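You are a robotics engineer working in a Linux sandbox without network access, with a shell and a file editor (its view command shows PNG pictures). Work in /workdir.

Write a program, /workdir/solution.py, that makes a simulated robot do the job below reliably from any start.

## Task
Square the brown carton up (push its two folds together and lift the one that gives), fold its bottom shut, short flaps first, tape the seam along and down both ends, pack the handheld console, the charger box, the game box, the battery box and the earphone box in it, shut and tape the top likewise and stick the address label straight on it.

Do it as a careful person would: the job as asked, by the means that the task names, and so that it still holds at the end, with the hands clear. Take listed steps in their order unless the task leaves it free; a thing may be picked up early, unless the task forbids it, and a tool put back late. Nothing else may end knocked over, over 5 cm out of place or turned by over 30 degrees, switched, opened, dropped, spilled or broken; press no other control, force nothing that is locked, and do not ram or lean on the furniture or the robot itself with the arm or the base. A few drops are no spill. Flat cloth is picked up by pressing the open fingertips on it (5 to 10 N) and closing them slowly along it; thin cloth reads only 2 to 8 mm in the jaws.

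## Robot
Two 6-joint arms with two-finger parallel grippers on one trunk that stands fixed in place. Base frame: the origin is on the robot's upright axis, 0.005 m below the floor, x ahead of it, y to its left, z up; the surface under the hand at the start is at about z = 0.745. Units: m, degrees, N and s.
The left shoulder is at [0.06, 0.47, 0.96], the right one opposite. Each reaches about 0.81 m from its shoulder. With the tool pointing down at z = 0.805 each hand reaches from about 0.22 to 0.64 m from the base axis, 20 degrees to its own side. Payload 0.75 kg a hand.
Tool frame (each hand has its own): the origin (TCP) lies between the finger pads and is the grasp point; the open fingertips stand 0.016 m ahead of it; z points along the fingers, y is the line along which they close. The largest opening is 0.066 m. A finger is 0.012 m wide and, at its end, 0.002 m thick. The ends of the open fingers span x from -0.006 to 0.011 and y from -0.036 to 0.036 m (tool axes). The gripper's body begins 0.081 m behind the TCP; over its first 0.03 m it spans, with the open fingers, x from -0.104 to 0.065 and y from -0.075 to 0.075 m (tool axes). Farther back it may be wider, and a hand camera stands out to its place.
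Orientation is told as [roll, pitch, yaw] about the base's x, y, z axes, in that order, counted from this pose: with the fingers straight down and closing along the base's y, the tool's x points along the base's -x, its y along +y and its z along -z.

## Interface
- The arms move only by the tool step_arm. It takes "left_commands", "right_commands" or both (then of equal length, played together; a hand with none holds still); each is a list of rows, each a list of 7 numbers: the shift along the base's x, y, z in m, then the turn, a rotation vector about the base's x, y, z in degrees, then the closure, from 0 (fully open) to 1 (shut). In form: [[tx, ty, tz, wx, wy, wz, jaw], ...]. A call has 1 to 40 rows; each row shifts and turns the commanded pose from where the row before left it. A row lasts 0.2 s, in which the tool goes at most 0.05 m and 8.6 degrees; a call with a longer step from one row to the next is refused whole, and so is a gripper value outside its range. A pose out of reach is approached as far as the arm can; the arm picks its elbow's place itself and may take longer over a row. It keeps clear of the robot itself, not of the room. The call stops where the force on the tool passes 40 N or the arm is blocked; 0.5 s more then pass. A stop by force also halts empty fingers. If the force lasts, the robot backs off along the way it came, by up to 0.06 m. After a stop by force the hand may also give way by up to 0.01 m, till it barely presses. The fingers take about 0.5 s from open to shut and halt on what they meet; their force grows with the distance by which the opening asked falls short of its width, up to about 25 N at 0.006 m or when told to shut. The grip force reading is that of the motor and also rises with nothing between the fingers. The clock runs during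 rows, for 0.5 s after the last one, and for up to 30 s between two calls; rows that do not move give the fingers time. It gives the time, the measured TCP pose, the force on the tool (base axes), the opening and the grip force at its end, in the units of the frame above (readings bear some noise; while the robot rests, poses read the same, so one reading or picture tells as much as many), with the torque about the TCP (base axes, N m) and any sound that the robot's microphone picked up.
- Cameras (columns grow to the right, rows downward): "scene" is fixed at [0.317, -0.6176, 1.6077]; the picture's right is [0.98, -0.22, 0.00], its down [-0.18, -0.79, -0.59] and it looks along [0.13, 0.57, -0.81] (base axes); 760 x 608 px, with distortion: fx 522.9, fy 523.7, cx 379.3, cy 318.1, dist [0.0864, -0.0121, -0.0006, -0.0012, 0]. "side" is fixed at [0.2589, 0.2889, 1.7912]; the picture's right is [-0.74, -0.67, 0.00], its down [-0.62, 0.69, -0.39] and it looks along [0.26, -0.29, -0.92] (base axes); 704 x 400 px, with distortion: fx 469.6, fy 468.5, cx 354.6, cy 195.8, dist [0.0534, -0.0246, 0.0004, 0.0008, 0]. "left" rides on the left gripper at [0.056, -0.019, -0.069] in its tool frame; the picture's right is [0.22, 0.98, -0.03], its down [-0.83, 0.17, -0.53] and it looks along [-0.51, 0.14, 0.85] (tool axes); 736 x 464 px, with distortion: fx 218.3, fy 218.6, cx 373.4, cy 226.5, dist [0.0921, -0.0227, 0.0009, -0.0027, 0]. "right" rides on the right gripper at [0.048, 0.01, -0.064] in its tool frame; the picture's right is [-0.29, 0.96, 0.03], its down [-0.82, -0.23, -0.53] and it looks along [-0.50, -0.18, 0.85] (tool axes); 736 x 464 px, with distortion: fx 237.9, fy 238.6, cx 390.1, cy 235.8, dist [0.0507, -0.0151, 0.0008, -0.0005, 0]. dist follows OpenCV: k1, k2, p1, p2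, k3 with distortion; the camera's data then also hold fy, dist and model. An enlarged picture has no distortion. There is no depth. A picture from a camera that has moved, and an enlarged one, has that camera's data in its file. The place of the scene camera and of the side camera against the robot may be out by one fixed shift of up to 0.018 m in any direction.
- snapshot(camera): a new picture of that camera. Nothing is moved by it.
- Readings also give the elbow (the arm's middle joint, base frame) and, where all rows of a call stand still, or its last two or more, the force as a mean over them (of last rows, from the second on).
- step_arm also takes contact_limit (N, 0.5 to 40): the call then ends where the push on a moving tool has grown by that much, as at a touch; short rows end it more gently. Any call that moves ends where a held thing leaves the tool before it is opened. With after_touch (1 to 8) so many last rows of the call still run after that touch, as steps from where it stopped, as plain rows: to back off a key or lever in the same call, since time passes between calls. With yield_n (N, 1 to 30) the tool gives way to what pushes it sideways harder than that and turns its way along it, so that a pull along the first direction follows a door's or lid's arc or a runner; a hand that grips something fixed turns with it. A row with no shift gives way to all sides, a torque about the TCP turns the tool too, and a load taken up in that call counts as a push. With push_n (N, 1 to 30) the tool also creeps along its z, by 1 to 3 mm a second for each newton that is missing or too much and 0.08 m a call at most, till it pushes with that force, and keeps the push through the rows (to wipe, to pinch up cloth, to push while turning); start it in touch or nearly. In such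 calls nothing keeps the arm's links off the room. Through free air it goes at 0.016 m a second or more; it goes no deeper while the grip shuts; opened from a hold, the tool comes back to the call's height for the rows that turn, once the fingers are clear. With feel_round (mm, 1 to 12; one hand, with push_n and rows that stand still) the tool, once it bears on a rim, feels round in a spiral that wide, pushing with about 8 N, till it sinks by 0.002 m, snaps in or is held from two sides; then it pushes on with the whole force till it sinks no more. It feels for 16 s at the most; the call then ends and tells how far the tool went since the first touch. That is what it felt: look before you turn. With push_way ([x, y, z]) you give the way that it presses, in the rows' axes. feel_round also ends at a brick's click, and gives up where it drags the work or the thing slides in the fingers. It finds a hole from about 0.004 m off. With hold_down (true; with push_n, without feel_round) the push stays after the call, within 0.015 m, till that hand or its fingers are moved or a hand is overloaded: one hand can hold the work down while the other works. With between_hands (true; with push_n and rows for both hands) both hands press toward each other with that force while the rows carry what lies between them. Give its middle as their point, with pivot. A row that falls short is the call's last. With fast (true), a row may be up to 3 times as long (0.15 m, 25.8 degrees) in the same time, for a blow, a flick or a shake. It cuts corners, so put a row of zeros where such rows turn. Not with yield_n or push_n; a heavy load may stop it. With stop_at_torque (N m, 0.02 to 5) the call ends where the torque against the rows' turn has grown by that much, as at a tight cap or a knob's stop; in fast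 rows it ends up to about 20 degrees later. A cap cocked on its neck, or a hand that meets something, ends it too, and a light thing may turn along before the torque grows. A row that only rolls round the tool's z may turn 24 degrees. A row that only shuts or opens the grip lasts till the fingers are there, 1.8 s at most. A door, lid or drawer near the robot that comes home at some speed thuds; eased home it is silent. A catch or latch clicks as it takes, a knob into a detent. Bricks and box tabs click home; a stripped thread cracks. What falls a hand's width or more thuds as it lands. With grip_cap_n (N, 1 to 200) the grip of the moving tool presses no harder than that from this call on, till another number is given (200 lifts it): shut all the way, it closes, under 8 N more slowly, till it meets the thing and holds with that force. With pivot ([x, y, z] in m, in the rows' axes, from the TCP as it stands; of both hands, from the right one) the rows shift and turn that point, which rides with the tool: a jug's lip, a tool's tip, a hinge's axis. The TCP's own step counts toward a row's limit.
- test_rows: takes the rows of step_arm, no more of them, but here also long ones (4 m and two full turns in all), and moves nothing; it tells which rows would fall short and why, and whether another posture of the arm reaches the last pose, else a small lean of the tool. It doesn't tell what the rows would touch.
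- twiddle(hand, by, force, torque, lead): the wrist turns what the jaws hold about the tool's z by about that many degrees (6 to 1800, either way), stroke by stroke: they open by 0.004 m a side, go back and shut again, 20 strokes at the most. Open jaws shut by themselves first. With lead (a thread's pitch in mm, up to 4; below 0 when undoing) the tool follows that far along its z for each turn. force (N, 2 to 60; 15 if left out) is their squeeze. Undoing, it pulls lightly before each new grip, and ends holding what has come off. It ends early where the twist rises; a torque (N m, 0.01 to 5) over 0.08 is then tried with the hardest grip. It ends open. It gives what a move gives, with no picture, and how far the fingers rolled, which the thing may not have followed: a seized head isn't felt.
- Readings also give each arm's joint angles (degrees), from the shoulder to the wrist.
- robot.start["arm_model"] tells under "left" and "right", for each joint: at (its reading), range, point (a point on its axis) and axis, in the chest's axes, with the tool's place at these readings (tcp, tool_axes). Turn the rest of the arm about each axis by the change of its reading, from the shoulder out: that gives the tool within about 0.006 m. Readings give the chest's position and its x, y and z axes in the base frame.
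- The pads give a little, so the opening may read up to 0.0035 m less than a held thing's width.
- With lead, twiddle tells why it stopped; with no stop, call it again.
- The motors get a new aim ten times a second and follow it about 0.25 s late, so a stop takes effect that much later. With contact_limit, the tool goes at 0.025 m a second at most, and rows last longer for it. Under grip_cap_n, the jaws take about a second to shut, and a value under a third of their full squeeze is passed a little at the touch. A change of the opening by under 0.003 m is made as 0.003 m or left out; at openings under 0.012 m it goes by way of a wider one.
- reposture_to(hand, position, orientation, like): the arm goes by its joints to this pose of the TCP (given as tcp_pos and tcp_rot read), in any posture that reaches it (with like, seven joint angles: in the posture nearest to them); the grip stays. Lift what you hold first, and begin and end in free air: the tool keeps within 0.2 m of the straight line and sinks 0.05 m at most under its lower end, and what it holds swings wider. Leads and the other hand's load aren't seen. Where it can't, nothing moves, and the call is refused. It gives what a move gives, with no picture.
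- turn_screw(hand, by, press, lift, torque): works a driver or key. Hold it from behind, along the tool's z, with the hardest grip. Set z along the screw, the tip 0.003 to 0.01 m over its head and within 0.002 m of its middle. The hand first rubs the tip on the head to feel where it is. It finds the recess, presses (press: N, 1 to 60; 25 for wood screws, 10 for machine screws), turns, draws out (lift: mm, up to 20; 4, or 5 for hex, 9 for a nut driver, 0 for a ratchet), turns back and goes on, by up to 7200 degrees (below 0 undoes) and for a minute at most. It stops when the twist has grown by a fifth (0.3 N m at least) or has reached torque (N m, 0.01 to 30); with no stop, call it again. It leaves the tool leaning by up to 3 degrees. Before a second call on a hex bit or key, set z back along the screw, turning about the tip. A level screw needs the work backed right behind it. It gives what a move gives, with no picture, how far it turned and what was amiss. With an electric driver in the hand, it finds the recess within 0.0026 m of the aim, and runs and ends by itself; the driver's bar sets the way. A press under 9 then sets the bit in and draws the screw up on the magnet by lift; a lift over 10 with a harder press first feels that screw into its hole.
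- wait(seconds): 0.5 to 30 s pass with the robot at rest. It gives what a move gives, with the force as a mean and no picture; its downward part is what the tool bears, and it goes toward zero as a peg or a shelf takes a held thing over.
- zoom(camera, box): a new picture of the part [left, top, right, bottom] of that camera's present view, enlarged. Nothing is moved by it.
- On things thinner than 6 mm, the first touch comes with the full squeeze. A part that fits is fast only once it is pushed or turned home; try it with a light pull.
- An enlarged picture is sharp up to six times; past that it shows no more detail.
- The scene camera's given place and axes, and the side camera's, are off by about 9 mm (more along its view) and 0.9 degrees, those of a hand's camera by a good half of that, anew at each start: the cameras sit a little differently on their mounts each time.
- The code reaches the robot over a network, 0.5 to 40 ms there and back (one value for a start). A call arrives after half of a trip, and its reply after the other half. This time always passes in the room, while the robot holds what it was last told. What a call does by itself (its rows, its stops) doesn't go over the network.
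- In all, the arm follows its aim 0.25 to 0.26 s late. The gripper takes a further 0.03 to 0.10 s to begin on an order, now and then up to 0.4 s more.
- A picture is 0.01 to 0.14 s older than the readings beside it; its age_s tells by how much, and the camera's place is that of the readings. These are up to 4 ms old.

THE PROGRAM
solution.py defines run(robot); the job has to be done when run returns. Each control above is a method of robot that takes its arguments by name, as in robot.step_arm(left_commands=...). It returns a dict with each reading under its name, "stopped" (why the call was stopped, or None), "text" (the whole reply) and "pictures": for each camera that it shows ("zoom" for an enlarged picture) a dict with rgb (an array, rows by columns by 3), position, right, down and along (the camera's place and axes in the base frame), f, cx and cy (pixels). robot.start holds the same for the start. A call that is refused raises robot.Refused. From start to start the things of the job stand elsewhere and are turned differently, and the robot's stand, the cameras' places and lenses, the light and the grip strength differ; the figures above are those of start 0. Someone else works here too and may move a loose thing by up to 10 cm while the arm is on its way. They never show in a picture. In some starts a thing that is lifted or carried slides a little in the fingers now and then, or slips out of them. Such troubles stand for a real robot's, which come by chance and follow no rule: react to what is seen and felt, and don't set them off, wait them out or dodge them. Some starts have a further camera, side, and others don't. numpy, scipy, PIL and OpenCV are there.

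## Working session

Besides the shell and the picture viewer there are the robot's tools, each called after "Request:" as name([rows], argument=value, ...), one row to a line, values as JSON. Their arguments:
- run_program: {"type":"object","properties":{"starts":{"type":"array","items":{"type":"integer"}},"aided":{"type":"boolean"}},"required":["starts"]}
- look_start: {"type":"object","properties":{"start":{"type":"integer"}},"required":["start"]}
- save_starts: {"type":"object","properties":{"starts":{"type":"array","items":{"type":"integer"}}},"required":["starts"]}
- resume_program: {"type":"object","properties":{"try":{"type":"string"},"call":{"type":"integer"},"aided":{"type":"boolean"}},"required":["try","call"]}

Start 0 reads:
time: 0.0
left_tcp_pos: [0.3276, 0.2602, 1.0919]
left_tcp_rot: [0.4, 0.6, 0.0]
left_wrist_force: [-1.0, 0.3, -0.1]
left_moment: [0.0, 0.06, -0.01]
left_width: 0.066
left_finger_force: 0.1
left_joint angles: [38.0, -3.0, 0.0, 87.4, 0.1, 96.3, 38.0]
left_elbow: [0.0949, 0.443, 1.263]
right_tcp_pos: [0.3526, -0.0193, 0.9618]
right_tcp_rot: [-0.9, 0.5, 0.1]
right_wrist_force: [0.0, -0.1, 0.4]
right_moment: [0.04, -0.05, 0.01]
right_width: 0.066
right_finger_force: 0.1
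right_joint angles: [57.0, 40.8, 0.0, 46.7, -0.1, 93.5, 56.8]
right_elbow: [0.1911, -0.2681, 1.1479]
chest position: [0.0001, -0.0, 0.96]
chest axes: [[1.0, 0.0002, 0.0], [-0.0002, 1.0, 0.0], [0.0, 0.0, 1.0]]
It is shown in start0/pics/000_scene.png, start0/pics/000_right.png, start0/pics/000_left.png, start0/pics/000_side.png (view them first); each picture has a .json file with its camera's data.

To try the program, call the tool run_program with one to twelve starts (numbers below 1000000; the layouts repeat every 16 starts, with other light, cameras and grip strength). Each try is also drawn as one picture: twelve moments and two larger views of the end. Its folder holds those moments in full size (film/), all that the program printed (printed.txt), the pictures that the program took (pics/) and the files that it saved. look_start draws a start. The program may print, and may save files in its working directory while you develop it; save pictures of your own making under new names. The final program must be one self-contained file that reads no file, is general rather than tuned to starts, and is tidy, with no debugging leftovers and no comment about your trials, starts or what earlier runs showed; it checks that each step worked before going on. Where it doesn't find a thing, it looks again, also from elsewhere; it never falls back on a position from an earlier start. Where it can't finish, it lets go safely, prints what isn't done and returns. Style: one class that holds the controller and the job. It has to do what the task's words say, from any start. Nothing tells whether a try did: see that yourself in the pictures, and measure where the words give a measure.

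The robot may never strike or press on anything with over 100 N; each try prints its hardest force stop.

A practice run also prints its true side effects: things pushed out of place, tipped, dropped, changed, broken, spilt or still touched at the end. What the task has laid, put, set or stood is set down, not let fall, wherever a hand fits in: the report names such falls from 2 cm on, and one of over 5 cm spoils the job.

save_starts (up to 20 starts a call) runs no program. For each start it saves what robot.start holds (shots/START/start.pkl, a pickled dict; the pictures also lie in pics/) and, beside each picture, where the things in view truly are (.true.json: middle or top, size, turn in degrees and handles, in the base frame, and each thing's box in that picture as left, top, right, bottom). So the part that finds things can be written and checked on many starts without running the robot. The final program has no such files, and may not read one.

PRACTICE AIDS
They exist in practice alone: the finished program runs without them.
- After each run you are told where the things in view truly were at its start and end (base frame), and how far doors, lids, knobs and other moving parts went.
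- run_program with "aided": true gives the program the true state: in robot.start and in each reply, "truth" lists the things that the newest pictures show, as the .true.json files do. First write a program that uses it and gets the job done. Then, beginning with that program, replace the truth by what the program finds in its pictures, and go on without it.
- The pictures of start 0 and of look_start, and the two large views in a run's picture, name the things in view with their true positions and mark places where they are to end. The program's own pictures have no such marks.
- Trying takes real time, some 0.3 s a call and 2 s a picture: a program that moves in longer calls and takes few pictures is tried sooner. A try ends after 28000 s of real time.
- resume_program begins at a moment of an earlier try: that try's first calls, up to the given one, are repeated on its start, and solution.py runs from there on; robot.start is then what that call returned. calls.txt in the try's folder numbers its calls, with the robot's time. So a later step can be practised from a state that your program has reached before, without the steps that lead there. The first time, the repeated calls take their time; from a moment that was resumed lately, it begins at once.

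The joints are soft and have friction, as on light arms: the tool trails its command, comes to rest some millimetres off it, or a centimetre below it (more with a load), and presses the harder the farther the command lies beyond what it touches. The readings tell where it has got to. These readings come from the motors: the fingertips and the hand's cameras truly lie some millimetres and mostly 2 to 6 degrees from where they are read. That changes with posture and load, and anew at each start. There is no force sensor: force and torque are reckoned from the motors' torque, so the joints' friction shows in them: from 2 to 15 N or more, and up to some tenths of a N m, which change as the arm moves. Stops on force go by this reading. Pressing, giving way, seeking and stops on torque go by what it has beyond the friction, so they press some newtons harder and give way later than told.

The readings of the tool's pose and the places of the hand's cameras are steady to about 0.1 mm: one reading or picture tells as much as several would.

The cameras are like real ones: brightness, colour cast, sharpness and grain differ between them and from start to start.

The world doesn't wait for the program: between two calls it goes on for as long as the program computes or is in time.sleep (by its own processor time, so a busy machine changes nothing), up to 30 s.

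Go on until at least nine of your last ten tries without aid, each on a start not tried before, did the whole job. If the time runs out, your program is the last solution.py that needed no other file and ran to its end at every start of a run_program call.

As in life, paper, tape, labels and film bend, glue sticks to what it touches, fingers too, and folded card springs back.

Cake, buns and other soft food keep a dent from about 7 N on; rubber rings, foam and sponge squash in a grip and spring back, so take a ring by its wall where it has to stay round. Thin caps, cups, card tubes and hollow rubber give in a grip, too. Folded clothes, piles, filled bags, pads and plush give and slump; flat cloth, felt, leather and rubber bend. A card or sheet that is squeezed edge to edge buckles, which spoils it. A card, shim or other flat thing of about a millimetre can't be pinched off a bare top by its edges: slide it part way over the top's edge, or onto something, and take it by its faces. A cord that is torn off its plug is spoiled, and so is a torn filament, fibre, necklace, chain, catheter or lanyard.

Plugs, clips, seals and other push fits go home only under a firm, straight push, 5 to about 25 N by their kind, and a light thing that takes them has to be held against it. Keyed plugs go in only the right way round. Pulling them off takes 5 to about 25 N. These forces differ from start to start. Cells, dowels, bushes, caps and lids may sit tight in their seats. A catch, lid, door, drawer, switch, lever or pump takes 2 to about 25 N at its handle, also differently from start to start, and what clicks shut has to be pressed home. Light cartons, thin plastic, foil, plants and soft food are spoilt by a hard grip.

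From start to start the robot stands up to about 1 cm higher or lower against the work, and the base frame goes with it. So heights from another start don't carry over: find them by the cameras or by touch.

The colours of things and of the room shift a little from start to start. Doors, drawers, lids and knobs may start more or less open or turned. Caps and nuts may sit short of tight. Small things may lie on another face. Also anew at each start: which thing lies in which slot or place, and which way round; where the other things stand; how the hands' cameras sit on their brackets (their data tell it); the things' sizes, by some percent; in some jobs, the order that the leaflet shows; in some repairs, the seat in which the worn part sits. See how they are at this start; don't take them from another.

```bash
cd /workdir; ls -laR . | head -50; nproc; free -g; python3 -c "import numpy, scipy, cv2, PIL; print(numpy.__version__, scipy.__version__, cv2.__version__, PIL.__version__)"; python3 --version; pip list 2>/dev/null
```

```text
.:
total 16
drwxr-xr-x  4 agent agent 4096 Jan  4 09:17 .
drwxr-xr-x 22 root  root  4096 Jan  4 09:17 ..
drwxr-xr-x  2 agent agent 4096 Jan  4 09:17 pics
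drwxr-xr-x  3 agent agent 4096 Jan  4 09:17 start0

./pics:
total 8
drwxr-xr-x 2 agent agent 4096 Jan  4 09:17 .
drwxr-xr-x 4 agent agent 4096 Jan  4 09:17 ..

./start0:
total 12
drwxr-xr-x 3 agent agent 4096 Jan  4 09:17 .
drwxr-xr-x 4 agent agent 4096 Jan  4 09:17 ..
drwxr-xr-x 2 agent agent 4096 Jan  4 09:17 pics

./start0/pics:
total 1732
drwxr-xr-x 2 agent agent   4096 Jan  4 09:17 .
drwxr-xr-x 3 agent agent   4096 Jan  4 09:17 ..
-rw-r--r-- 1 agent agent    275 Jan  1  1970 000_left.json
-rw-r--r-- 1 agent agent 420442 Jan  1  1970 000_left.png
-rw-r--r-- 1 agent agent    276 Jan  1  1970 000_right.json
-rw-r--r-- 1 agent agent 310305 Jan  1  1970 000_right.png
-rw-r--r-- 1 agent agent    275 Jan  1  1970 000_scene.json
-rw-r--r-- 1 agent agent 534989 Jan  1  1970 000_scene.png
-rw-r--r-- 1 agent agent    274 Jan  1  1970 000_side.json
-rw-r--r-- 1 agent agent 479227 Jan  1  1970 000_side.png
2
               total        used        free      shared  buff/cache   available
Mem:               3           0           3           0           0           3
Swap:              0           0           0
2.3.5 1.16.1 4.12.0 12.3.0
Python 3.13.15
```

View /workdir/start0/pics/000_scene.png

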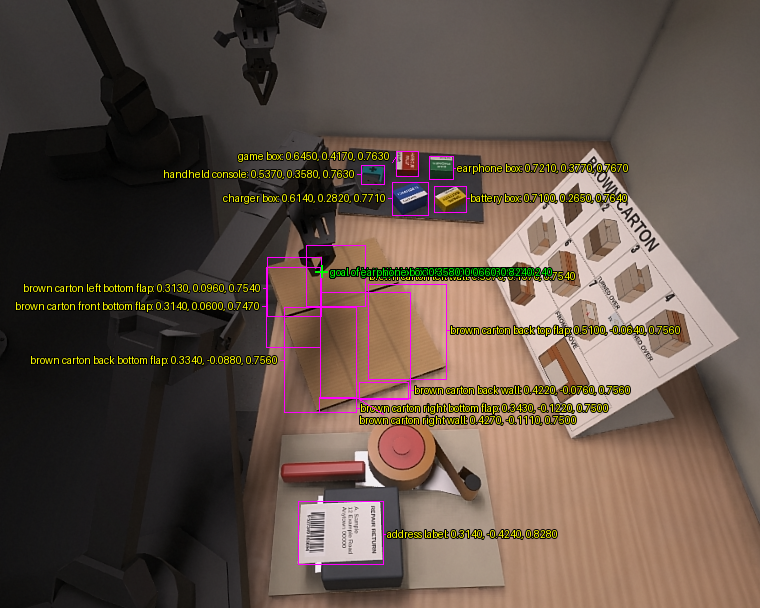

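View /workdir/start0/pics/000_side.png

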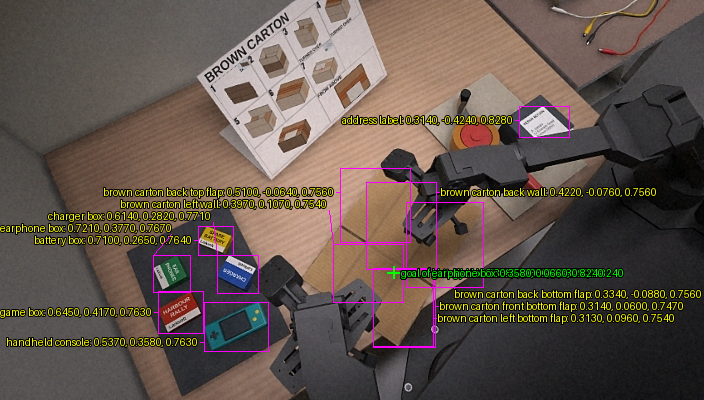

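View /workdir/start0/pics/000_left.png

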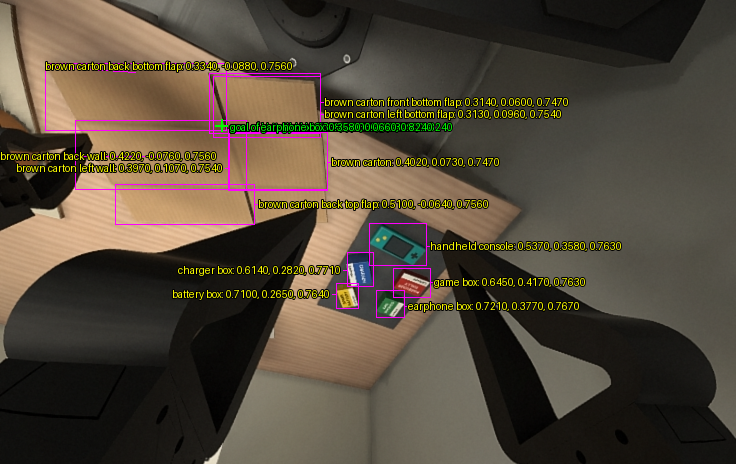

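View /workdir/start0/pics/000_right.png

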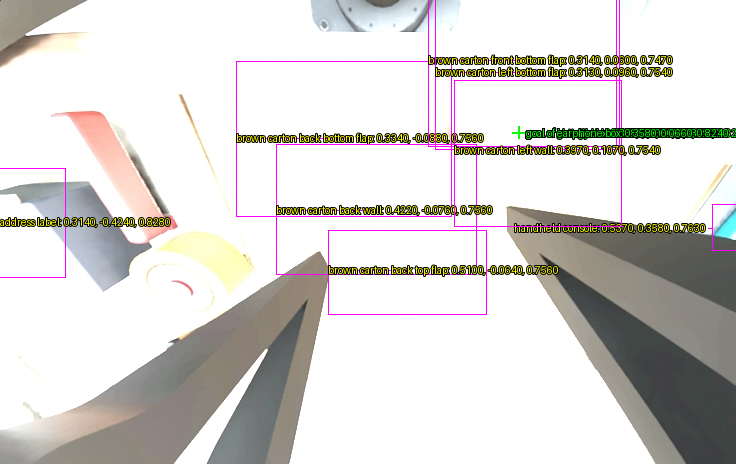

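Request:
save_starts(starts=[0,1,2,3,4,5,6,7,8,9,10,11,12,13,14,15])

```text
shots/0: start.pkl, pics/000_scene.true.json, pics/000_right.true.json, pics/000_left.true.json, pics/000_side.true.json
shots/1: start.pkl, pics/000_scene.true.json, pics/000_right.true.json, pics/000_left.true.json, pics/000_side.true.json
shots/2: start.pkl, pics/000_scene.true.json, pics/000_right.true.json, pics/000_left.true.json, pics/000_side.true.json
shots/3: start.pkl, pics/000_scene.true.json, pics/000_right.true.json, pics/000_left.true.json, pics/000_side.true.json
shots/4: start.pkl, pics/000_scene.true.json, pics/000_right.true.json, pics/000_left.true.json, pics/000_side.true.json
shots/5: start.pkl, pics/000_scene.true.json, pics/000_right.true.json, pics/000_left.true.json, pics/000_side.true.json
shots/6: start.pkl, pics/000_scene.true.json, pics/000_right.true.json, pics/000_left.true.json, pics/000_side.true.json
shots/7: start.pkl, pics/000_scene.true.json, pics/000_right.true.json, pics/000_left.true.json, pics/000_side.true.json
shots/8: start.pkl, pics/000_scene.true.json, pics/000_right.true.json, pics/000_left.true.json, pics/000_side.true.json
shots/9: start.pkl, pics/000_scene.true.json, pics/000_right.true.json, pics/000_left.true.json, pics/000_side.true.json
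shots/10: start.pkl, pics/000_scene.true.json, pics/000_right.true.json, pics/000_left.true.json, pics/000_side.true.json
shots/11: start.pkl, pics/000_scene.true.json, pics/000_right.true.json, pics/000_left.true.json, pics/000_side.true.json
shots/12: start.pkl, pics/000_scene.true.json, pics/000_right.true.json, pics/000_left.true.json, pics/000_side.true.json
shots/13: start.pkl, pics/000_scene.true.json, pics/000_right.true.json, pics/000_left.true.json, pics/000_side.true.json
shots/14: start.pkl, pics/000_scene.true.json, pics/000_right.true.json, pics/000_left.true.json, pics/000_side.true.json
shots/15: start.pkl, pics/000_scene.true.json, pics/000_right.true.json, pics/000_left.true.json, pics/000_side.true.json
```

```bash
cd /workdir; cat start0/pics/*.json; ls -R shots | head -40
```

```text
{"position": [0.2717, 0.239, 1.1618], "right": [-0.2167, 0.9756, 0.0373], "down": [0.835, 0.1654, 0.5247], "along": [0.5057, 0.1449, -0.8504], "f": 218.3, "cx": 373.4, "cy": 226.5, "fy": 218.6, "dist": [0.0921, -0.0227, 0.0009, -0.0027, 0], "model": "radial", "age_s": 0.096}{"position": [0.3058, -0.008, 1.0272], "right": [0.2826, 0.958, -0.05], "down": [0.8253, -0.2163, 0.5216], "along": [0.4888, -0.1887, -0.8517], "f": 237.9, "cx": 390.1, "cy": 235.8, "fy": 238.6, "dist": [0.0507, -0.0151, 0.0008, -0.0005, 0], "model": "radial", "age_s": 0.085}{"position": [0.317, -0.6176, 1.6077], "right": [0.9756, -0.2196, 0.0], "down": [-0.178, -0.791, -0.5853], "along": [0.1285, 0.571, -0.8108], "f": 522.9, "cx": 379.3, "cy": 318.1, "fy": 523.7, "dist": [0.0864, -0.0121, -0.0006, -0.0012, 0], "model": "radial", "age_s": 0.091}{"position": [0.2589, 0.2889, 1.7912], "right": [-0.7438, -0.6684, 0.0], "down": [-0.6157, 0.6853, -0.389], "along": [0.26, -0.2893, -0.9212], "f": 469.6, "cx":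 354.6, "cy": 195.8, "fy": 468.5, "dist": [0.0534, -0.0246, 0.0004, 0.0008, 0], "model": "radial", "age_s": 0.074}shots:
0
1
10
11
12
13
14
15
2
3
4
5
6
7
8
9

shots/0:
pics
start.pkl

shots/0/pics:
000_left.json
000_left.png
000_left.true.json
000_right.json
000_right.png
000_right.true.json
000_scene.json
000_scene.png
000_scene.true.json
000_side.json
000_side.png
000_side.true.json

shots/1:
pics
start.pkl
```

```bash
cd /workdir; cat shots/0/pics/000_scene.true.json; echo; python3 -c "
import pickle
d=pickle.load(open('shots/0/start.pkl','rb'))
for k,v in d.items():
    if k!='pictures': print(k, repr(v))
for k,v in d['pictures'].items():
    print(k,{a:(b if a!='rgb' else b.shape) for a,b in v.items()})
"
```

```text
{"time_s": 0.0, "things": [{"name": "brown carton", "centre": [0.402, 0.073, 0.747], "size": [0.22, 0.101, 0.004], "yaw": -82.0, "tilt": 0, "foot_top_z": [0.745, 0.749]}, {"name": "handheld console", "centre": [0.537, 0.358, 0.763], "size": [0.123, 0.054, 0.02], "yaw": -112.0, "tilt": 0, "foot_top_z": [0.753, 0.773], "box": [361, 165, 384, 184]}, {"name": "brown carton inside", "top": [0.358, 0.066, 0.824], "size": [0.208, 0.138], "yaw": -82.0}, {"name": "charger box", "centre": [0.614, 0.282, 0.771], "size": [0.067, 0.05, 0.035], "yaw": 17.0, "tilt": 0, "foot_top_z": [0.753, 0.788], "box": [392, 182, 428, 215]}, {"name": "game box", "centre": [0.645, 0.417, 0.763], "size": [0.072, 0.054, 0.019], "yaw": -106.0, "tilt": 0, "foot_top_z": [0.753, 0.772], "box": [396, 151, 418, 176]}, {"name": "battery box", "centre": [0.71, 0.265, 0.764], "size": [0.062, 0.041, 0.021], "yaw": -159.0, "tilt": 0, "foot_top_z": [0.753, 0.774], "box": [434, 186, 466, 212]}, {"name": "earphone box", "centre": [0.721, 0.377, 0.767], "size": [0.054, 0.054, 0.027], "yaw": 164.0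, "tilt": 0, "foot_top_z": [0.753, 0.78], "box": [429, 156, 453, 179]}, {"name": "address label", "centre": [0.314, -0.424, 0.828], "size": [0.076, 0.114, 0.0], "yaw": -101.0, "tilt": 0, "foot_top_z": [0.828, 0.829], "box": [298, 501, 383, 564]}, {"name": "brown carton back bottom flap", "centre": [0.334, -0.088, 0.756], "handles": [[0.31, -0.128, 0.756]], "moves": "turns", "axis": [0.14, -0.99, 0.0], "pivot": [0.372, -0.083, 0.756], "now": 0.0, "shut_open": [90.0, 0.0], "box": [284, 307, 356, 412]}, {"name": "brown carton back wall", "centre": [0.422, -0.076, 0.756], "moves": "turns", "axis": [-0.99, -0.14, 0.0], "pivot": [0.437, -0.185, 0.754], "now": 178.0, "shut_open": [90.0, 0.0], "box": [320, 292, 410, 398]}, {"name": "brown carton front bottom flap", "centre": [0.314, 0.06, 0.747], "handles": [[0.279, 0.092, 0.747]], "moves": "turns", "axis": [-0.14, 0.99, 0.0], "pivot": [0.352, 0.066, 0.747], "now": 0.0, "shut_open": [90.0, 0.0], "box": [266, 267, 320, 347]}, {"name": "brown carton right bottom flap", "centre": [0.343, -0.122, 0.75], "handles": [[0.31, -0.103, 0.749]], "moves": "turns", "axis": [-0.14, 0.99, -0.03], "pivot": [0.381, -0.117, 0.75], "now": -0.0, "shut_open": [90.0, 0.0], "box": [319, 397, 356, 412]}, {"name": "brown carton right wall", "centre": [0.427, -0.111, 0.75], "moves": "turns", "axis": [-0.99, -0.14, 0.0], "pivot": [0.417, -0.036, 0.749], "now": 2.0, "shut_open": [90.0, 0.0], "box": [359, 382, 408, 399]}, {"name": "brown carton left bottom flap", "centre": [0.313, 0.096, 0.754], "handles": [[0.287, 0.068, 0.754]], "moves": "turns", "axis": [0.14, -0.99, 0.03], "pivot": [0.351, 0.101, 0.754], "now": 0.0, "shut_open": [90.0, 0.0], "box": [267, 257, 321, 316]}, {"name": "brown carton left wall", "centre": [0.397, 0.107, 0.754], "moves": "turns",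 "axis": [-0.99, -0.14, 0.0], "pivot": [0.407, 0.033, 0.754], "now": 2.0, "shut_open": [90.0, 0.0], "box": [306, 245, 365, 306]}, {"name": "brown carton back top flap", "centre": [0.51, -0.064, 0.756], "handles": [[0.54, -0.06, 0.756]], "moves": "turns", "axis": [-0.14, 0.99, 0.0], "pivot": [0.472, -0.069, 0.756], "now": 0.0, "shut_open": [90.0, 0.0], "box": [368, 284, 446, 379]}]}
stopped None
text 'time: 0.0\nleft_tcp_pos: [0.3276, 0.2602, 1.0919]\nleft_tcp_rot: [0.4, 0.6, 0.0]\nleft_wrist_force: [-1.0, 0.3, -0.1]\nleft_moment: [0.0, 0.06, -0.01]\nleft_width: 0.066\nleft_finger_force: 0.1\nleft_joint angles: [38.0, -3.0, 0.0, 87.4, 0.1, 96.3, 38.0]\nleft_elbow: [0.0949, 0.443, 1.263]\nright_tcp_pos: [0.3526, -0.0193, 0.9618]\nright_tcp_rot: [-0.9, 0.5, 0.1]\nright_wrist_force: [0.0, -0.1, 0.4]\nright_moment: [0.04, -0.05, 0.01]\nright_width: 0.066\nright_finger_force: 0.1\nright_joint angles: [57.0, 40.8, 0.0, 46.7, -0.1, 93.5, 56.8]\nright_elbow: [0.1911, -0.2681, 1.1479]\nchest position: [0.0001, -0.0, 0.96]\nchest axes: [[1.0, 0.0002, 0.0], [-0.0002, 1.0, 0.0], [0.0, 0.0, 1.0]]'
time 0.0
left_tcp_pos [0.3276, 0.2602, 1.0919]
left_tcp_rot [0.4, 0.6, 0.0]
left_wrist_force [-1.0, 0.3, -0.1]
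left_moment [0.0, 0.06, -0.01]
left_width 0.066
left_finger_force 0.1
left_joint angles [38.0, -3.0, 0.0, 87.4, 0.1, 96.3, 38.0]
left_elbow [0.0949, 0.443, 1.263]
right_tcp_pos [0.3526, -0.0193, 0.9618]
right_tcp_rot [-0.9, 0.5, 0.1]
right_wrist_force [0.0, -0.1, 0.4]
right_moment [0.04, -0.05, 0.01]
right_width 0.066
right_finger_force 0.1
right_joint angles [57.0, 40.8, 0.0, 46.7, -0.1, 93.5, 56.8]
right_elbow [0.1911, -0.2681, 1.1479]
chest position [0.0001, -0.0, 0.96]
chest axes [[1.0, 0.0002, 0.0], [-0.0002, 1.0, 0.0], [0.0, 0.0, 1.0]]
arm_model {'left': {'at': [38.04, -2.96, 0.0, 87.44, 0.1, 96.26, 37.99], 'range': [[-175.0, 175.0], [-104.0, 70.0], [0.0, 0.0], [2.0, 178.0], [-175.0, 175.0], [-105.0, 126.0], [-175.0, 175.0]], 'point': [[0.06, 0.47, -0.048], [0.06, 0.47, 0.0], [0.06, 0.47, 0.0], [0.0946, 0.4429, 0.3027], [0.2514, 0.3202, 0.3219], [0.3298, 0.2589, 0.3316], [0.3286, 0.2596, 0.2268]], 'axis': [[0.0, 0.0, -1.0], [0.6162, 0.7876, 0.0], [0.0, 0.0, 0.0], [0.6162, 0.7876, 0.0], [-0.7839, 0.6133, -0.0963], [0.6163, 0.7875, -0.0018], [0.0112, -0.0065, 0.9999]], 'slides': [False, False, False, False, False, False, False], 'tcp': [0.3276, 0.2602, 0.1318], 'tool_axes': [[-0.9999, 0.0002, 0.0104], [0.0003, 1.0, 0.0065], [-0.0104, 0.0065, -0.9999]]}, 'right': {'at': [57.02, 40.76, 0.0, 46.74, -0.05, 93.53, 56.84], 'range': [[-175.0, 175.0], [-104.0, 70.0], [0.0, 0.0], [2.0, 178.0], [-175.0, 175.0], [-105.0, 126.0], [-175.0, 175.0]], 'point': [[0.06, -0.47, -0.0481], [0.06, -0.47, 0.0], [0.06, -0.47, 0.0], [0.1912, -0.2678, 0.1883], [0.2999, -0.1002, 0.1971], [0.3543, -0.0164, 0.2014], [0.3534, -0.018, 0.0967]], 'axis': [[0.0, 0.0, 1.0], [-0.8389, 0.5443, 0.0], [0.0, 0.0, 0.0], [-0.8389, 0.5443, 0.0], [0.5438, 0.8381, 0.0437], [-0.8389, 0.5443, -0.0009], [-0.0091,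 -0.0156, -0.9998]], 'slides': [False, False, False, False, False, False, False], 'tcp': [0.3526, -0.0195, 0.0017], 'tool_axes': [[-1.0, -0.0024, 0.0083], [-0.0025, 0.9999, -0.0156], [-0.0083, -0.0156, -0.9998]]}}
scene {'position': array([ 0.317 , -0.6176,  1.6077]), 'right': array([ 0.9756, -0.2196,  0.    ]), 'down': array([-0.178 , -0.791 , -0.5853]), 'along': array([ 0.1285,  0.571 , -0.8108]), 'f': 522.9, 'cx': 379.3, 'cy': 318.1, 'fy': 523.7, 'dist': array([ 0.0864, -0.0121, -0.0006, -0.0012,  0.    ]), 'model': 'radial', 'age_s': 0.091, 'rgb': (608, 760, 3)}
right {'position': array([ 0.3058, -0.008 ,  1.0272]), 'right': array([ 0.2826,  0.958 , -0.05  ]), 'down': array([ 0.8253, -0.2163,  0.5216]), 'along': array([ 0.4888, -0.1887, -0.8517]), 'f': 237.9, 'cx': 390.1, 'cy': 235.8, 'fy': 238.6, 'dist': array([ 0.0507, -0.0151,  0.0008, -0.0005,  0.    ]), 'model': 'radial', 'age_s': 0.085, 'rgb': (464, 736, 3)}
left {'position': array([0.2717, 0.239 , 1.1618]), 'right': array([-0.2167,  0.9756,  0.0373]), 'down': array([0.835 , 0.1654, 0.5247]), 'along': array([ 0.5057,  0.1449, -0.8504]), 'f': 218.3, 'cx': 373.4, 'cy': 226.5, 'fy': 218.6, 'dist': array([ 0.0921, -0.0227,  0.0009, -0.0027,  0.    ]), 'model': 'radial', 'age_s': 0.096, 'rgb': (464, 736, 3)}
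side {'position': array([0.2589, 0.2889, 1.7912]), 'right': array([-0.7438, -0.6684,  0.    ]), 'down': array([-0.6157,  0.6853, -0.389 ]), 'along': array([ 0.26  , -0.2893, -0.9212]), 'f': 469.6, 'cx': 354.6, 'cy': 195.8, 'fy': 468.5, 'dist': array([ 0.0534, -0.0246,  0.0004,  0.0008,  0.    ]), 'model': 'radial', 'age_s': 0.074, 'rgb': (400, 704, 3)}
```

```bash
cd /workdir; mkdir -p tmp tools; cat > tools/mont.py <<'EOF'
import sys, numpy as np, cv2
def mont(files, out, cols, scale=1.0, labels=None):
    ims=[cv2.imread(f) if isinstance(f,str) else f for f in files]
    ims=[cv2.resize(i,None,fx=scale,fy=scale,interpolation=cv2.INTER_AREA if scale<1 else cv2.INTER_CUBIC) for i in ims]
    h=max(i.shape[0] for i in ims); w=max(i.shape[1] for i in ims)
    rows=(len(ims)+cols-1)//cols
    M=np.zeros((rows*h,cols*w,3),np.uint8)
    for k,i in enumerate(ims):
        r,c=divmod(k,cols)
        M[r*h:r*h+i.shape[0],c*w:c*w+i.shape[1]]=i
        t=labels[k] if labels else (files[k][-28:] if isinstance(files[k],str) else str(k))
        cv2.putText(M,str(t),(c*w+3,r*h+14),0,0.45,(0,255,255),1)
    cv2.imwrite(out,M)
if __name__=='__main__':
    mont(sys.argv[4:],sys.argv[1],int(sys.argv[2]),float(sys.argv[3]))
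EOF
python3 tools/mont.py tmp/m.png 4 0.6 $(for i in $(seq 0 15); do echo shots/$i/pics/000_scene.png; done)
python3 - <<'EOF'
import json,glob
for s in range(16):
    th={}
    for f in glob.glob(f'/workdir/shots/{s}/pics/*.true.json'):
        for t in json.load(open(f))['things']: th[t['name']]=t
    print('---',s)
    for n,t in th.items():
        if 'size' in t: print('  ',n,t.get('centre',t.get('top')),t['size'],t['yaw'],t.get('foot_top_z'))
    if s==0: print(list(th))
    if s>=3: break
EOF
```

```text
--- 0
   brown carton [0.402, 0.073, 0.747] [0.22, 0.101, 0.004] -82.0 [0.745, 0.749]
   handheld console [0.537, 0.358, 0.763] [0.123, 0.054, 0.02] -112.0 [0.753, 0.773]
   brown carton inside [0.358, 0.066, 0.824] [0.208, 0.138] -82.0 None
   charger box [0.614, 0.282, 0.771] [0.067, 0.05, 0.035] 17.0 [0.753, 0.788]
   game box [0.645, 0.417, 0.763] [0.072, 0.054, 0.019] -106.0 [0.753, 0.772]
   battery box [0.71, 0.265, 0.764] [0.062, 0.041, 0.021] -159.0 [0.753, 0.774]
   earphone box [0.721, 0.377, 0.767] [0.054, 0.054, 0.027] 164.0 [0.753, 0.78]
   address label [0.314, -0.424, 0.828] [0.076, 0.114, 0.0] -101.0 [0.828, 0.829]
['brown carton', 'handheld console', 'brown carton inside', 'charger box', 'game box', 'battery box', 'earphone box', 'address label', 'brown carton back bottom flap', 'brown carton back wall', 'brown carton front bottom flap', 'brown carton right bottom flap', 'brown carton right wall', 'brown carton left bottom flap', 'brown carton left wall', 'brown carton back top flap']
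--- 1
   brown carton [0.496, 0.059, 0.737] [0.22, 0.101, 0.004] -115.0 [0.735, 0.738]
   handheld console [0.456, 0.378, 0.753] [0.121, 0.053, 0.019] 21.0 [0.743, 0.762]
   brown carton inside [0.456, 0.078, 0.813] [0.208, 0.138] -115.0 None
   charger box [0.499, 0.296, 0.76] [0.066, 0.049, 0.035] 163.0 [0.743, 0.778]
   game box [0.57, 0.385, 0.752] [0.071, 0.053, 0.018] 83.0 [0.743, 0.761]
   battery box [0.623, 0.263, 0.753] [0.061, 0.041, 0.02] 15.0 [0.743, 0.763]
   earphone box [0.651, 0.373, 0.756] [0.053, 0.053, 0.027] 165.0 [0.743, 0.77]
   address label [0.408, -0.401, 0.818] [0.076, 0.114, 0.0] -96.0 [0.817, 0.819]
   black job board [0.568, 0.354, 0.739] [0.24, 0.34, 0.008] -117.0 [0.735, 0.743]
--- 2
   brown carton [0.488, 0.083, 0.747] [0.22, 0.101, 0.004] -103.0 [0.745, 0.748]
   handheld console [0.648, 0.497, 0.763] [0.123, 0.054, 0.02] -30.0 [0.753, 0.773]
   brown carton inside [0.445, 0.094, 0.823] [0.208, 0.138] -103.0 None
   charger box [0.567, 0.448, 0.769] [0.06, 0.045, 0.032] 82.0 [0.753, 0.784]
   game box [0.667, 0.397, 0.761] [0.065, 0.048, 0.017] -105.0 [0.753, 0.77]
   battery box [0.543, 0.336, 0.762] [0.056, 0.037, 0.019] -75.0 [0.753, 0.771]
   earphone box [0.669, 0.278, 0.765] [0.048, 0.048, 0.024] 10.0 [0.753, 0.777]
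   address label [0.333, -0.416, 0.828] [0.076, 0.114, 0.0] -103.0 [0.827, 0.829]
--- 3
   brown carton [0.487, 0.044, 0.751] [0.22, 0.101, 0.004] -101.0 [0.749, 0.752]
   handheld console [0.553, 0.242, 0.767] [0.124, 0.055, 0.02] 154.0 [0.757, 0.777]
   brown carton inside [0.444, 0.053, 0.827] [0.208, 0.138] -101.0 None
   charger box [0.659, 0.319, 0.773] [0.063, 0.046, 0.033] -67.0 [0.757, 0.79]
   game box [0.548, 0.349, 0.766] [0.068, 0.05, 0.017] -35.0 [0.757, 0.774]
   battery box [0.68, 0.433, 0.767] [0.058, 0.039, 0.019] 139.0 [0.757, 0.776]
   earphone box [0.575, 0.471, 0.769] [0.05, 0.05, 0.025] -85.0 [0.757, 0.782]
   address label [0.291, -0.361, 0.832] [0.076, 0.114, 0.0] -104.0 [0.831, 0.833]
   black job board [0.594, 0.367, 0.753] [0.24, 0.34, 0.008] -24.0 [0.749, 0.757]
   red tape gun [0.376, -0.261, 0.786] [0.307, 0.125, 0.058] -14.0 [0.757, 0.815]
```

View /workdir/tmp/m.png

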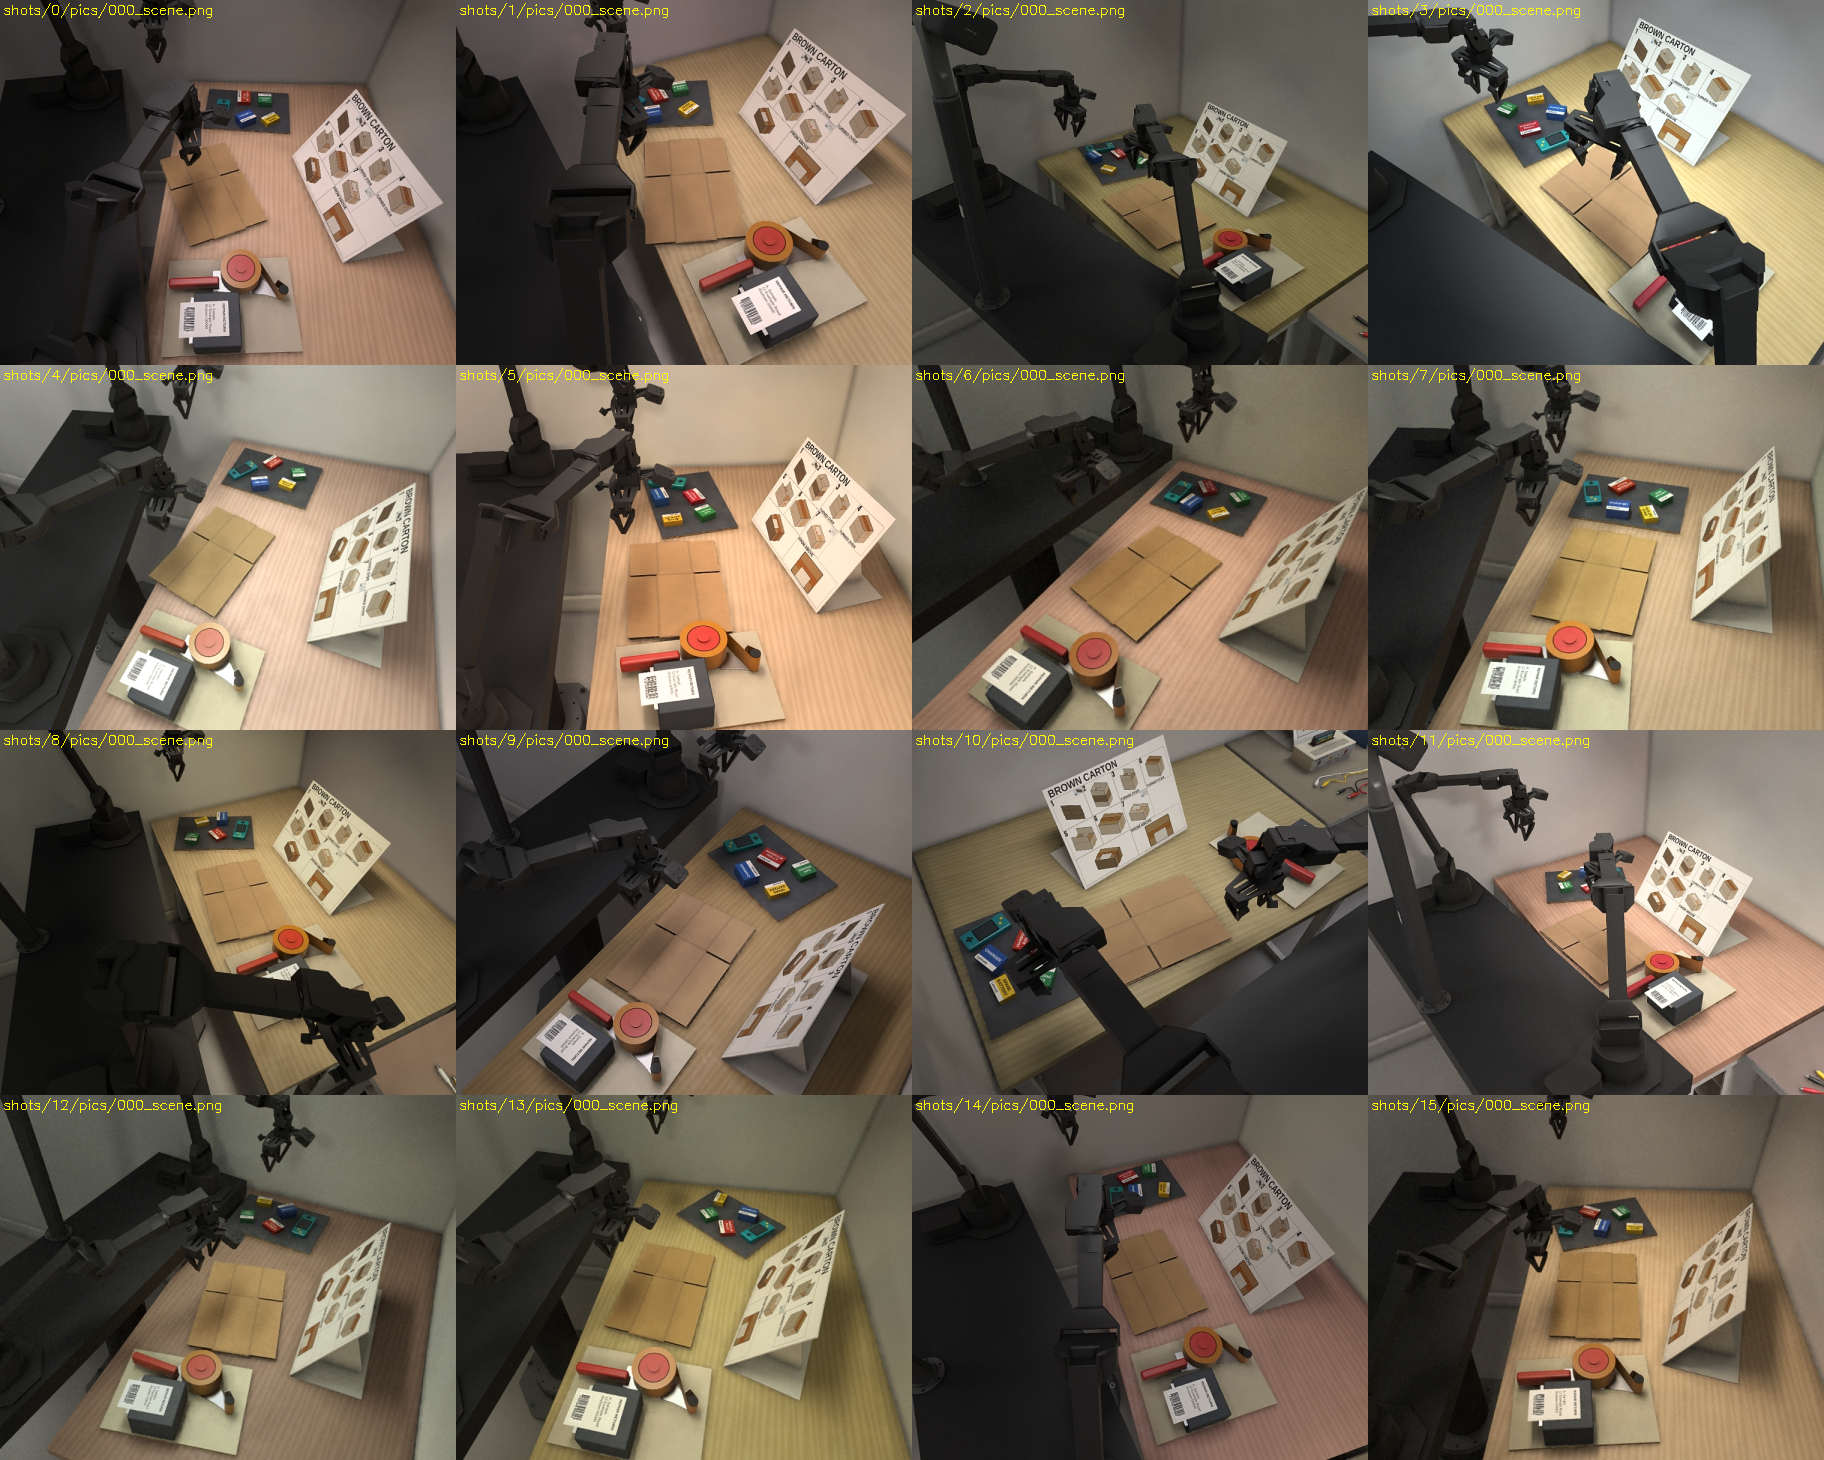

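```bash
cd /workdir; python3 tools/mont.py tmp/m.png 4 0.6 $(for i in $(seq 0 15); do echo shots/$i/pics/000_side.png; done)
python3 tools/mont.py tmp/m2.png 4 0.55 $(for i in $(seq 0 7); do echo shots/$i/pics/000_left.png shots/$i/pics/000_right.png; done)
python3 - <<'EOF'
import json,glob,pickle
for s in range(16):
    th={}
    for f in glob.glob(f'/workdir/shots/{s}/pics/*.true.json'):
        for t in json.load(open(f))['things']: th[t['name']]=t
    d=pickle.load(open(f'/workdir/shots/{s}/start.pkl','rb'))
    print('---',s, d['left_tcp_pos'],d['right_tcp_pos'],d['left_tcp_rot'],d['right_tcp_rot'],d['chest position'], d['arm_model']['left']['point'][1],d['arm_model']['right']['point'][1])
    for n,t in th.items():
        if 'size' in t and 'box' not in n and 'console' not in n and 'inside' not in n: print('  ',n,t.get('centre',t.get('top')),t['size'],t['yaw'],t.get('foot_top_z'))
EOF
cat > solution.py <<'EOF'
import numpy as np, json
def run(robot):
    print([a for a in dir(robot) if not a.startswith('_')])
    print(json.dumps(robot.start.get('truth')))
    r=robot.step_arm(right_commands=[[0,-0.03,0.02,0,0,0,0]]*10)
    print(r['text']); print(list(r), list(r['pictures']))
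    for cam,box in (('side',[190,0,400,180]),('side',[210,30,310,130]),('side',[280,0,380,90]),('side',[230,70,340,160]),('side',[300,40,400,130]),('scene',[480,140,750,440])):
        r=robot.zoom(camera=cam,box=box)
        print(r['text'], r['pictures']['zoom']['rgb'].shape)
    r=robot.step_arm(right_commands=[[0,0.03,0,0,0,0,0]]*10)
    for cam,box in (('scene',[265,410,505,605]),('scene',[390,420,490,510]),('side',[420,70,620,220]),('scene',[260,230,460,420])):
        r=robot.zoom(camera=cam,box=box)
        print(r['text'], r['pictures']['zoom']['rgb'].shape)
        print(json.dumps([t for t in r.get('truth') if 'carton' not in t['name']]))
EOF
```

```text
--- 0 [0.3276, 0.2602, 1.0919] [0.3526, -0.0193, 0.9618] [0.4, 0.6, 0.0] [-0.9, 0.5, 0.1] [0.0001, -0.0, 0.96] [0.06, 0.47, 0.0] [0.06, -0.47, 0.0]
   brown carton [0.402, 0.073, 0.747] [0.22, 0.101, 0.004] -82.0 [0.745, 0.749]
   address label [0.314, -0.424, 0.828] [0.076, 0.114, 0.0] -101.0 [0.828, 0.829]
--- 1 [0.4132, 0.3023, 1.0233] [0.2893, -0.0192, 1.0218] [0.4, 0.6, 0.0] [-0.7, 0.3, 0.1] [-0.0002, 0.0001, 0.96] [0.06, 0.47, 0.0] [0.06, -0.47, 0.0]
   brown carton [0.496, 0.059, 0.737] [0.22, 0.101, 0.004] -115.0 [0.735, 0.738]
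   address label [0.408, -0.401, 0.818] [0.076, 0.114, 0.0] -96.0 [0.817, 0.819]
   black job board [0.568, 0.354, 0.739] [0.24, 0.34, 0.008] -117.0 [0.735, 0.743]
--- 2 [0.3918, 0.3666, 0.9907] [0.3519, -0.0362, 0.9983] [0.3, 0.5, -0.1] [-0.8, 0.5, 0.1] [-0.0001, 0.0, 0.9599] [0.06, 0.47, 0.0] [0.06, -0.47, 0.0]
   brown carton [0.488, 0.083, 0.747] [0.22, 0.101, 0.004] -103.0 [0.745, 0.748]
   address label [0.333, -0.416, 0.828] [0.076, 0.114, 0.0] -103.0 [0.827, 0.829]
--- 3 [0.4251, 0.3511, 0.9901] [0.3484, -0.0637, 1.0347] [0.2, 0.6, 0.0] [-0.6, 0.5, 0.2] [-0.0001, -0.0, 0.9599] [0.06, 0.47, 0.0] [0.06, -0.47, 0.0]
   brown carton [0.487, 0.044, 0.751] [0.22, 0.101, 0.004] -101.0 [0.749, 0.752]
   address label [0.291, -0.361, 0.832] [0.076, 0.114, 0.0] -104.0 [0.831, 0.833]
   black job board [0.594, 0.367, 0.753] [0.24, 0.34, 0.008] -24.0 [0.749, 0.757]
   red tape gun [0.376, -0.261, 0.786] [0.307, 0.125, 0.058] -14.0 [0.757, 0.815]
--- 4 [0.347, 0.2781, 1.0701] [0.3431, -0.0867, 0.9664] [0.3, 0.6, 0.0] [-0.7, 0.4, 0.0] [0.0, 0.0001, 0.9601] [0.06, 0.47, 0.0] [0.06, -0.47, 0.0]
   address label [0.354, -0.453, 0.831] [0.076, 0.114, 0.0] -106.0 [0.831, 0.832]
--- 5 [0.3612, 0.3103, 1.0255] [0.351, -0.0403, 0.9921] [0.4, 0.6, -0.1] [-0.7, 0.6, 0.0] [0.0002, -0.0, 0.9599] [0.06, 0.47, 0.0] [0.06, -0.47, 0.0]
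   brown carton [0.47, 0.054, 0.746] [0.22, 0.101, 0.004] -92.0 [0.744, 0.748]
   address label [0.418, -0.393, 0.828] [0.076, 0.114, 0.0] -88.0 [0.827, 0.828]
--- 6 [0.3483, 0.4606, 0.9835] [0.2858, 0.0442, 0.9547] [0.0, 0.7, 0.0] [-0.9, 0.4, 0.0] [-0.0, -0.0, 0.9599] [0.06, 0.47, 0.0] [0.06, -0.47, 0.0]
   brown carton [0.469, 0.156, 0.74] [0.22, 0.101, 0.004] -95.0 [0.738, 0.742]
   address label [0.461, -0.352, 0.821] [0.076, 0.114, 0.0] -83.0 [0.821, 0.822]
   black job board [0.413, 0.492, 0.742] [0.24, 0.34, 0.008] -84.0 [0.738, 0.746]
--- 7 [0.3713, 0.257, 0.9961] [0.35, -0.0498, 0.9822] [0.5, 0.6, 0.0] [-0.7, 0.5, 0.1] [-0.0001, 0.0, 0.9599] [0.06, 0.47, 0.0] [0.06, -0.47, 0.0]
   brown carton [0.51, 0.07, 0.742] [0.22, 0.101, 0.004] -101.0 [0.74, 0.743]
   address label [0.345, -0.392, 0.823] [0.076, 0.114, 0.0] -92.0 [0.822, 0.824]
   red tape gun [0.408, -0.276, 0.777] [0.307, 0.125, 0.058] -2.0 [0.748, 0.806]
--- 8 [0.3334, 0.4062, 1.0686] [0.4068, -0.5727, 0.9515] [0.1, 0.4, -0.1] [0.6, 2.1, -0.1] [0.0, -0.0002, 0.9601] [0.06, 0.47, 0.0] [0.06, -0.47, 0.0]
   brown carton [0.452, 0.12, 0.748] [0.22, 0.101, 0.004] -93.0 [0.747, 0.75]
   address label [0.435, -0.358, 0.83] [0.076, 0.114, 0.0] -85.0 [0.829, 0.83]
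   label feeder [0.461, -0.356, 0.792] [0.12, 0.118, 0.075] -85.0 [0.755, 0.83]
   red plug [0.616, -0.725, 0.752] [0.012, 0.012, 0.047] -18.0 [0.744, 0.76]
   black plug [0.647, -0.707, 0.752] [0.012, 0.012, 0.048] 57.0 [0.745, 0.759]
   black job board [0.473, 0.452, 0.751] [0.24, 0.34, 0.008] 73.0 [0.747, 0.755]
   cream job board [0.495, -0.295, 0.751] [0.24, 0.34, 0.008] -85.0 [0.747, 0.755]
   white plug [0.716, -0.669, 0.752] [0.012, 0.012, 0.047] 1.0 [0.744, 0.76]
   red tape gun [0.484, -0.235, 0.784] [0.307, 0.125, 0.058] 5.0 [0.755, 0.813]
--- 9 [0.327, 0.3378, 1.0771] [0.3525, -0.0293, 0.9572] [0.4, 0.6, -0.1] [-0.8, 0.5, 0.1] [-0.0001, 0.0, 0.9601] [0.06, 0.47, 0.0] [0.06, -0.47, 0.0]
   brown carton [0.445, 0.083, 0.742] [0.22, 0.101, 0.004] -89.0 [0.74, 0.744]
   address label [0.39, -0.376, 0.823] [0.076, 0.114, 0.0] -91.0 [0.823, 0.824]
--- 10 [0.3317, 0.472, 1.0268] [0.2865, 0.0415, 0.9532] [-0.1, 0.6, -0.1] [-0.8, 0.3, 0.1] [0.0001, -0.0, 0.9599] [0.06, 0.47, 0.0] [0.06, -0.47, 0.0]
   address label [0.409, -0.38, 0.82] [0.076, 0.114, 0.0] -86.0 [0.819, 0.821]
   black job board [0.587, 0.506, 0.741] [0.24, 0.34, 0.008] 84.0 [0.737, 0.745]
   red tape gun [0.466, -0.253, 0.774] [0.307, 0.125, 0.058] 14.0 [0.745, 0.803]
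--- 11 [0.2897, 0.3405, 1.0731] [0.3509, -0.0424, 0.9722] [0.3, 0.4, 0.0] [-0.7, 0.6, 0.2] [-0.0001, 0.0, 0.96] [0.06, 0.47, 0.0] [0.06, -0.47, 0.0]
   brown carton [0.381, 0.1, 0.736] [0.22, 0.101, 0.004] -90.0 [0.734, 0.738]
   address label [0.339, -0.36, 0.818] [0.076, 0.114, 0.0] -92.0 [0.817, 0.818]
   red tape gun [0.402, -0.244, 0.771] [0.307, 0.125, 0.058] -2.0 [0.742, 0.8]
--- 12 [0.3425, 0.4739, 1.0238] [0.353, 0.0174, 0.958] [0.1, 0.5, 0.0] [-0.9, 0.6, 0.0] [0.0001, -0.0, 0.9599] [0.06, 0.47, 0.0] [0.06, -0.47, 0.0]
   brown carton [0.41, 0.162, 0.746] [0.22, 0.101, 0.004] -71.0 [0.744, 0.747]
   address label [0.408, -0.341, 0.827] [0.076, 0.114, 0.0] -72.0 [0.826, 0.828]
--- 13 [0.3624, 0.4331, 1.0851] [0.3535, 0.0046, 0.9594] [0.2, 0.7, -0.1] [-0.7, 0.5, 0.1] [-0.0002, 0.0001, 0.9602] [0.06, 0.47, 0.0] [0.06, -0.47, 0.0]
   brown carton [0.473, 0.128, 0.744] [0.22, 0.101, 0.004] -93.0 [0.743, 0.746]
   address label [0.422, -0.364, 0.826] [0.076, 0.114, 0.0] -88.0 [0.825, 0.827]
--- 14 [0.3837, 0.4629, 1.047] [0.2898, 0.0083, 1.0379] [0.0, 0.8, 0.0] [-1.0, 0.5, 0.0] [-0.0001, -0.0, 0.9601] [0.06, 0.47, 0.0] [0.06, -0.47, 0.0]
   brown carton [0.462, 0.116, 0.737] [0.22, 0.101, 0.004] -96.0 [0.735, 0.739]
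   address label [0.341, -0.365, 0.819] [0.076, 0.114, 0.0] -101.0 [0.818, 0.819]
--- 15 [0.3698, 0.4637, 1.0844] [0.3533, -0.0122, 0.9593] [0.0, 0.6, -0.1] [-0.8, 0.5, 0.1] [-0.0001, -0.0001, 0.9602] [0.06, 0.47, 0.0] [0.06, -0.47, 0.0]
   brown carton [0.497, 0.157, 0.744] [0.22, 0.101, 0.004] -90.0 [0.742, 0.746]
   address label [0.415, -0.35, 0.826] [0.076, 0.114, 0.0] -85.0 [0.825, 0.826]
   red tape gun [0.463, -0.227, 0.779] [0.307, 0.125, 0.058] 5.0 [0.75, 0.808]
```

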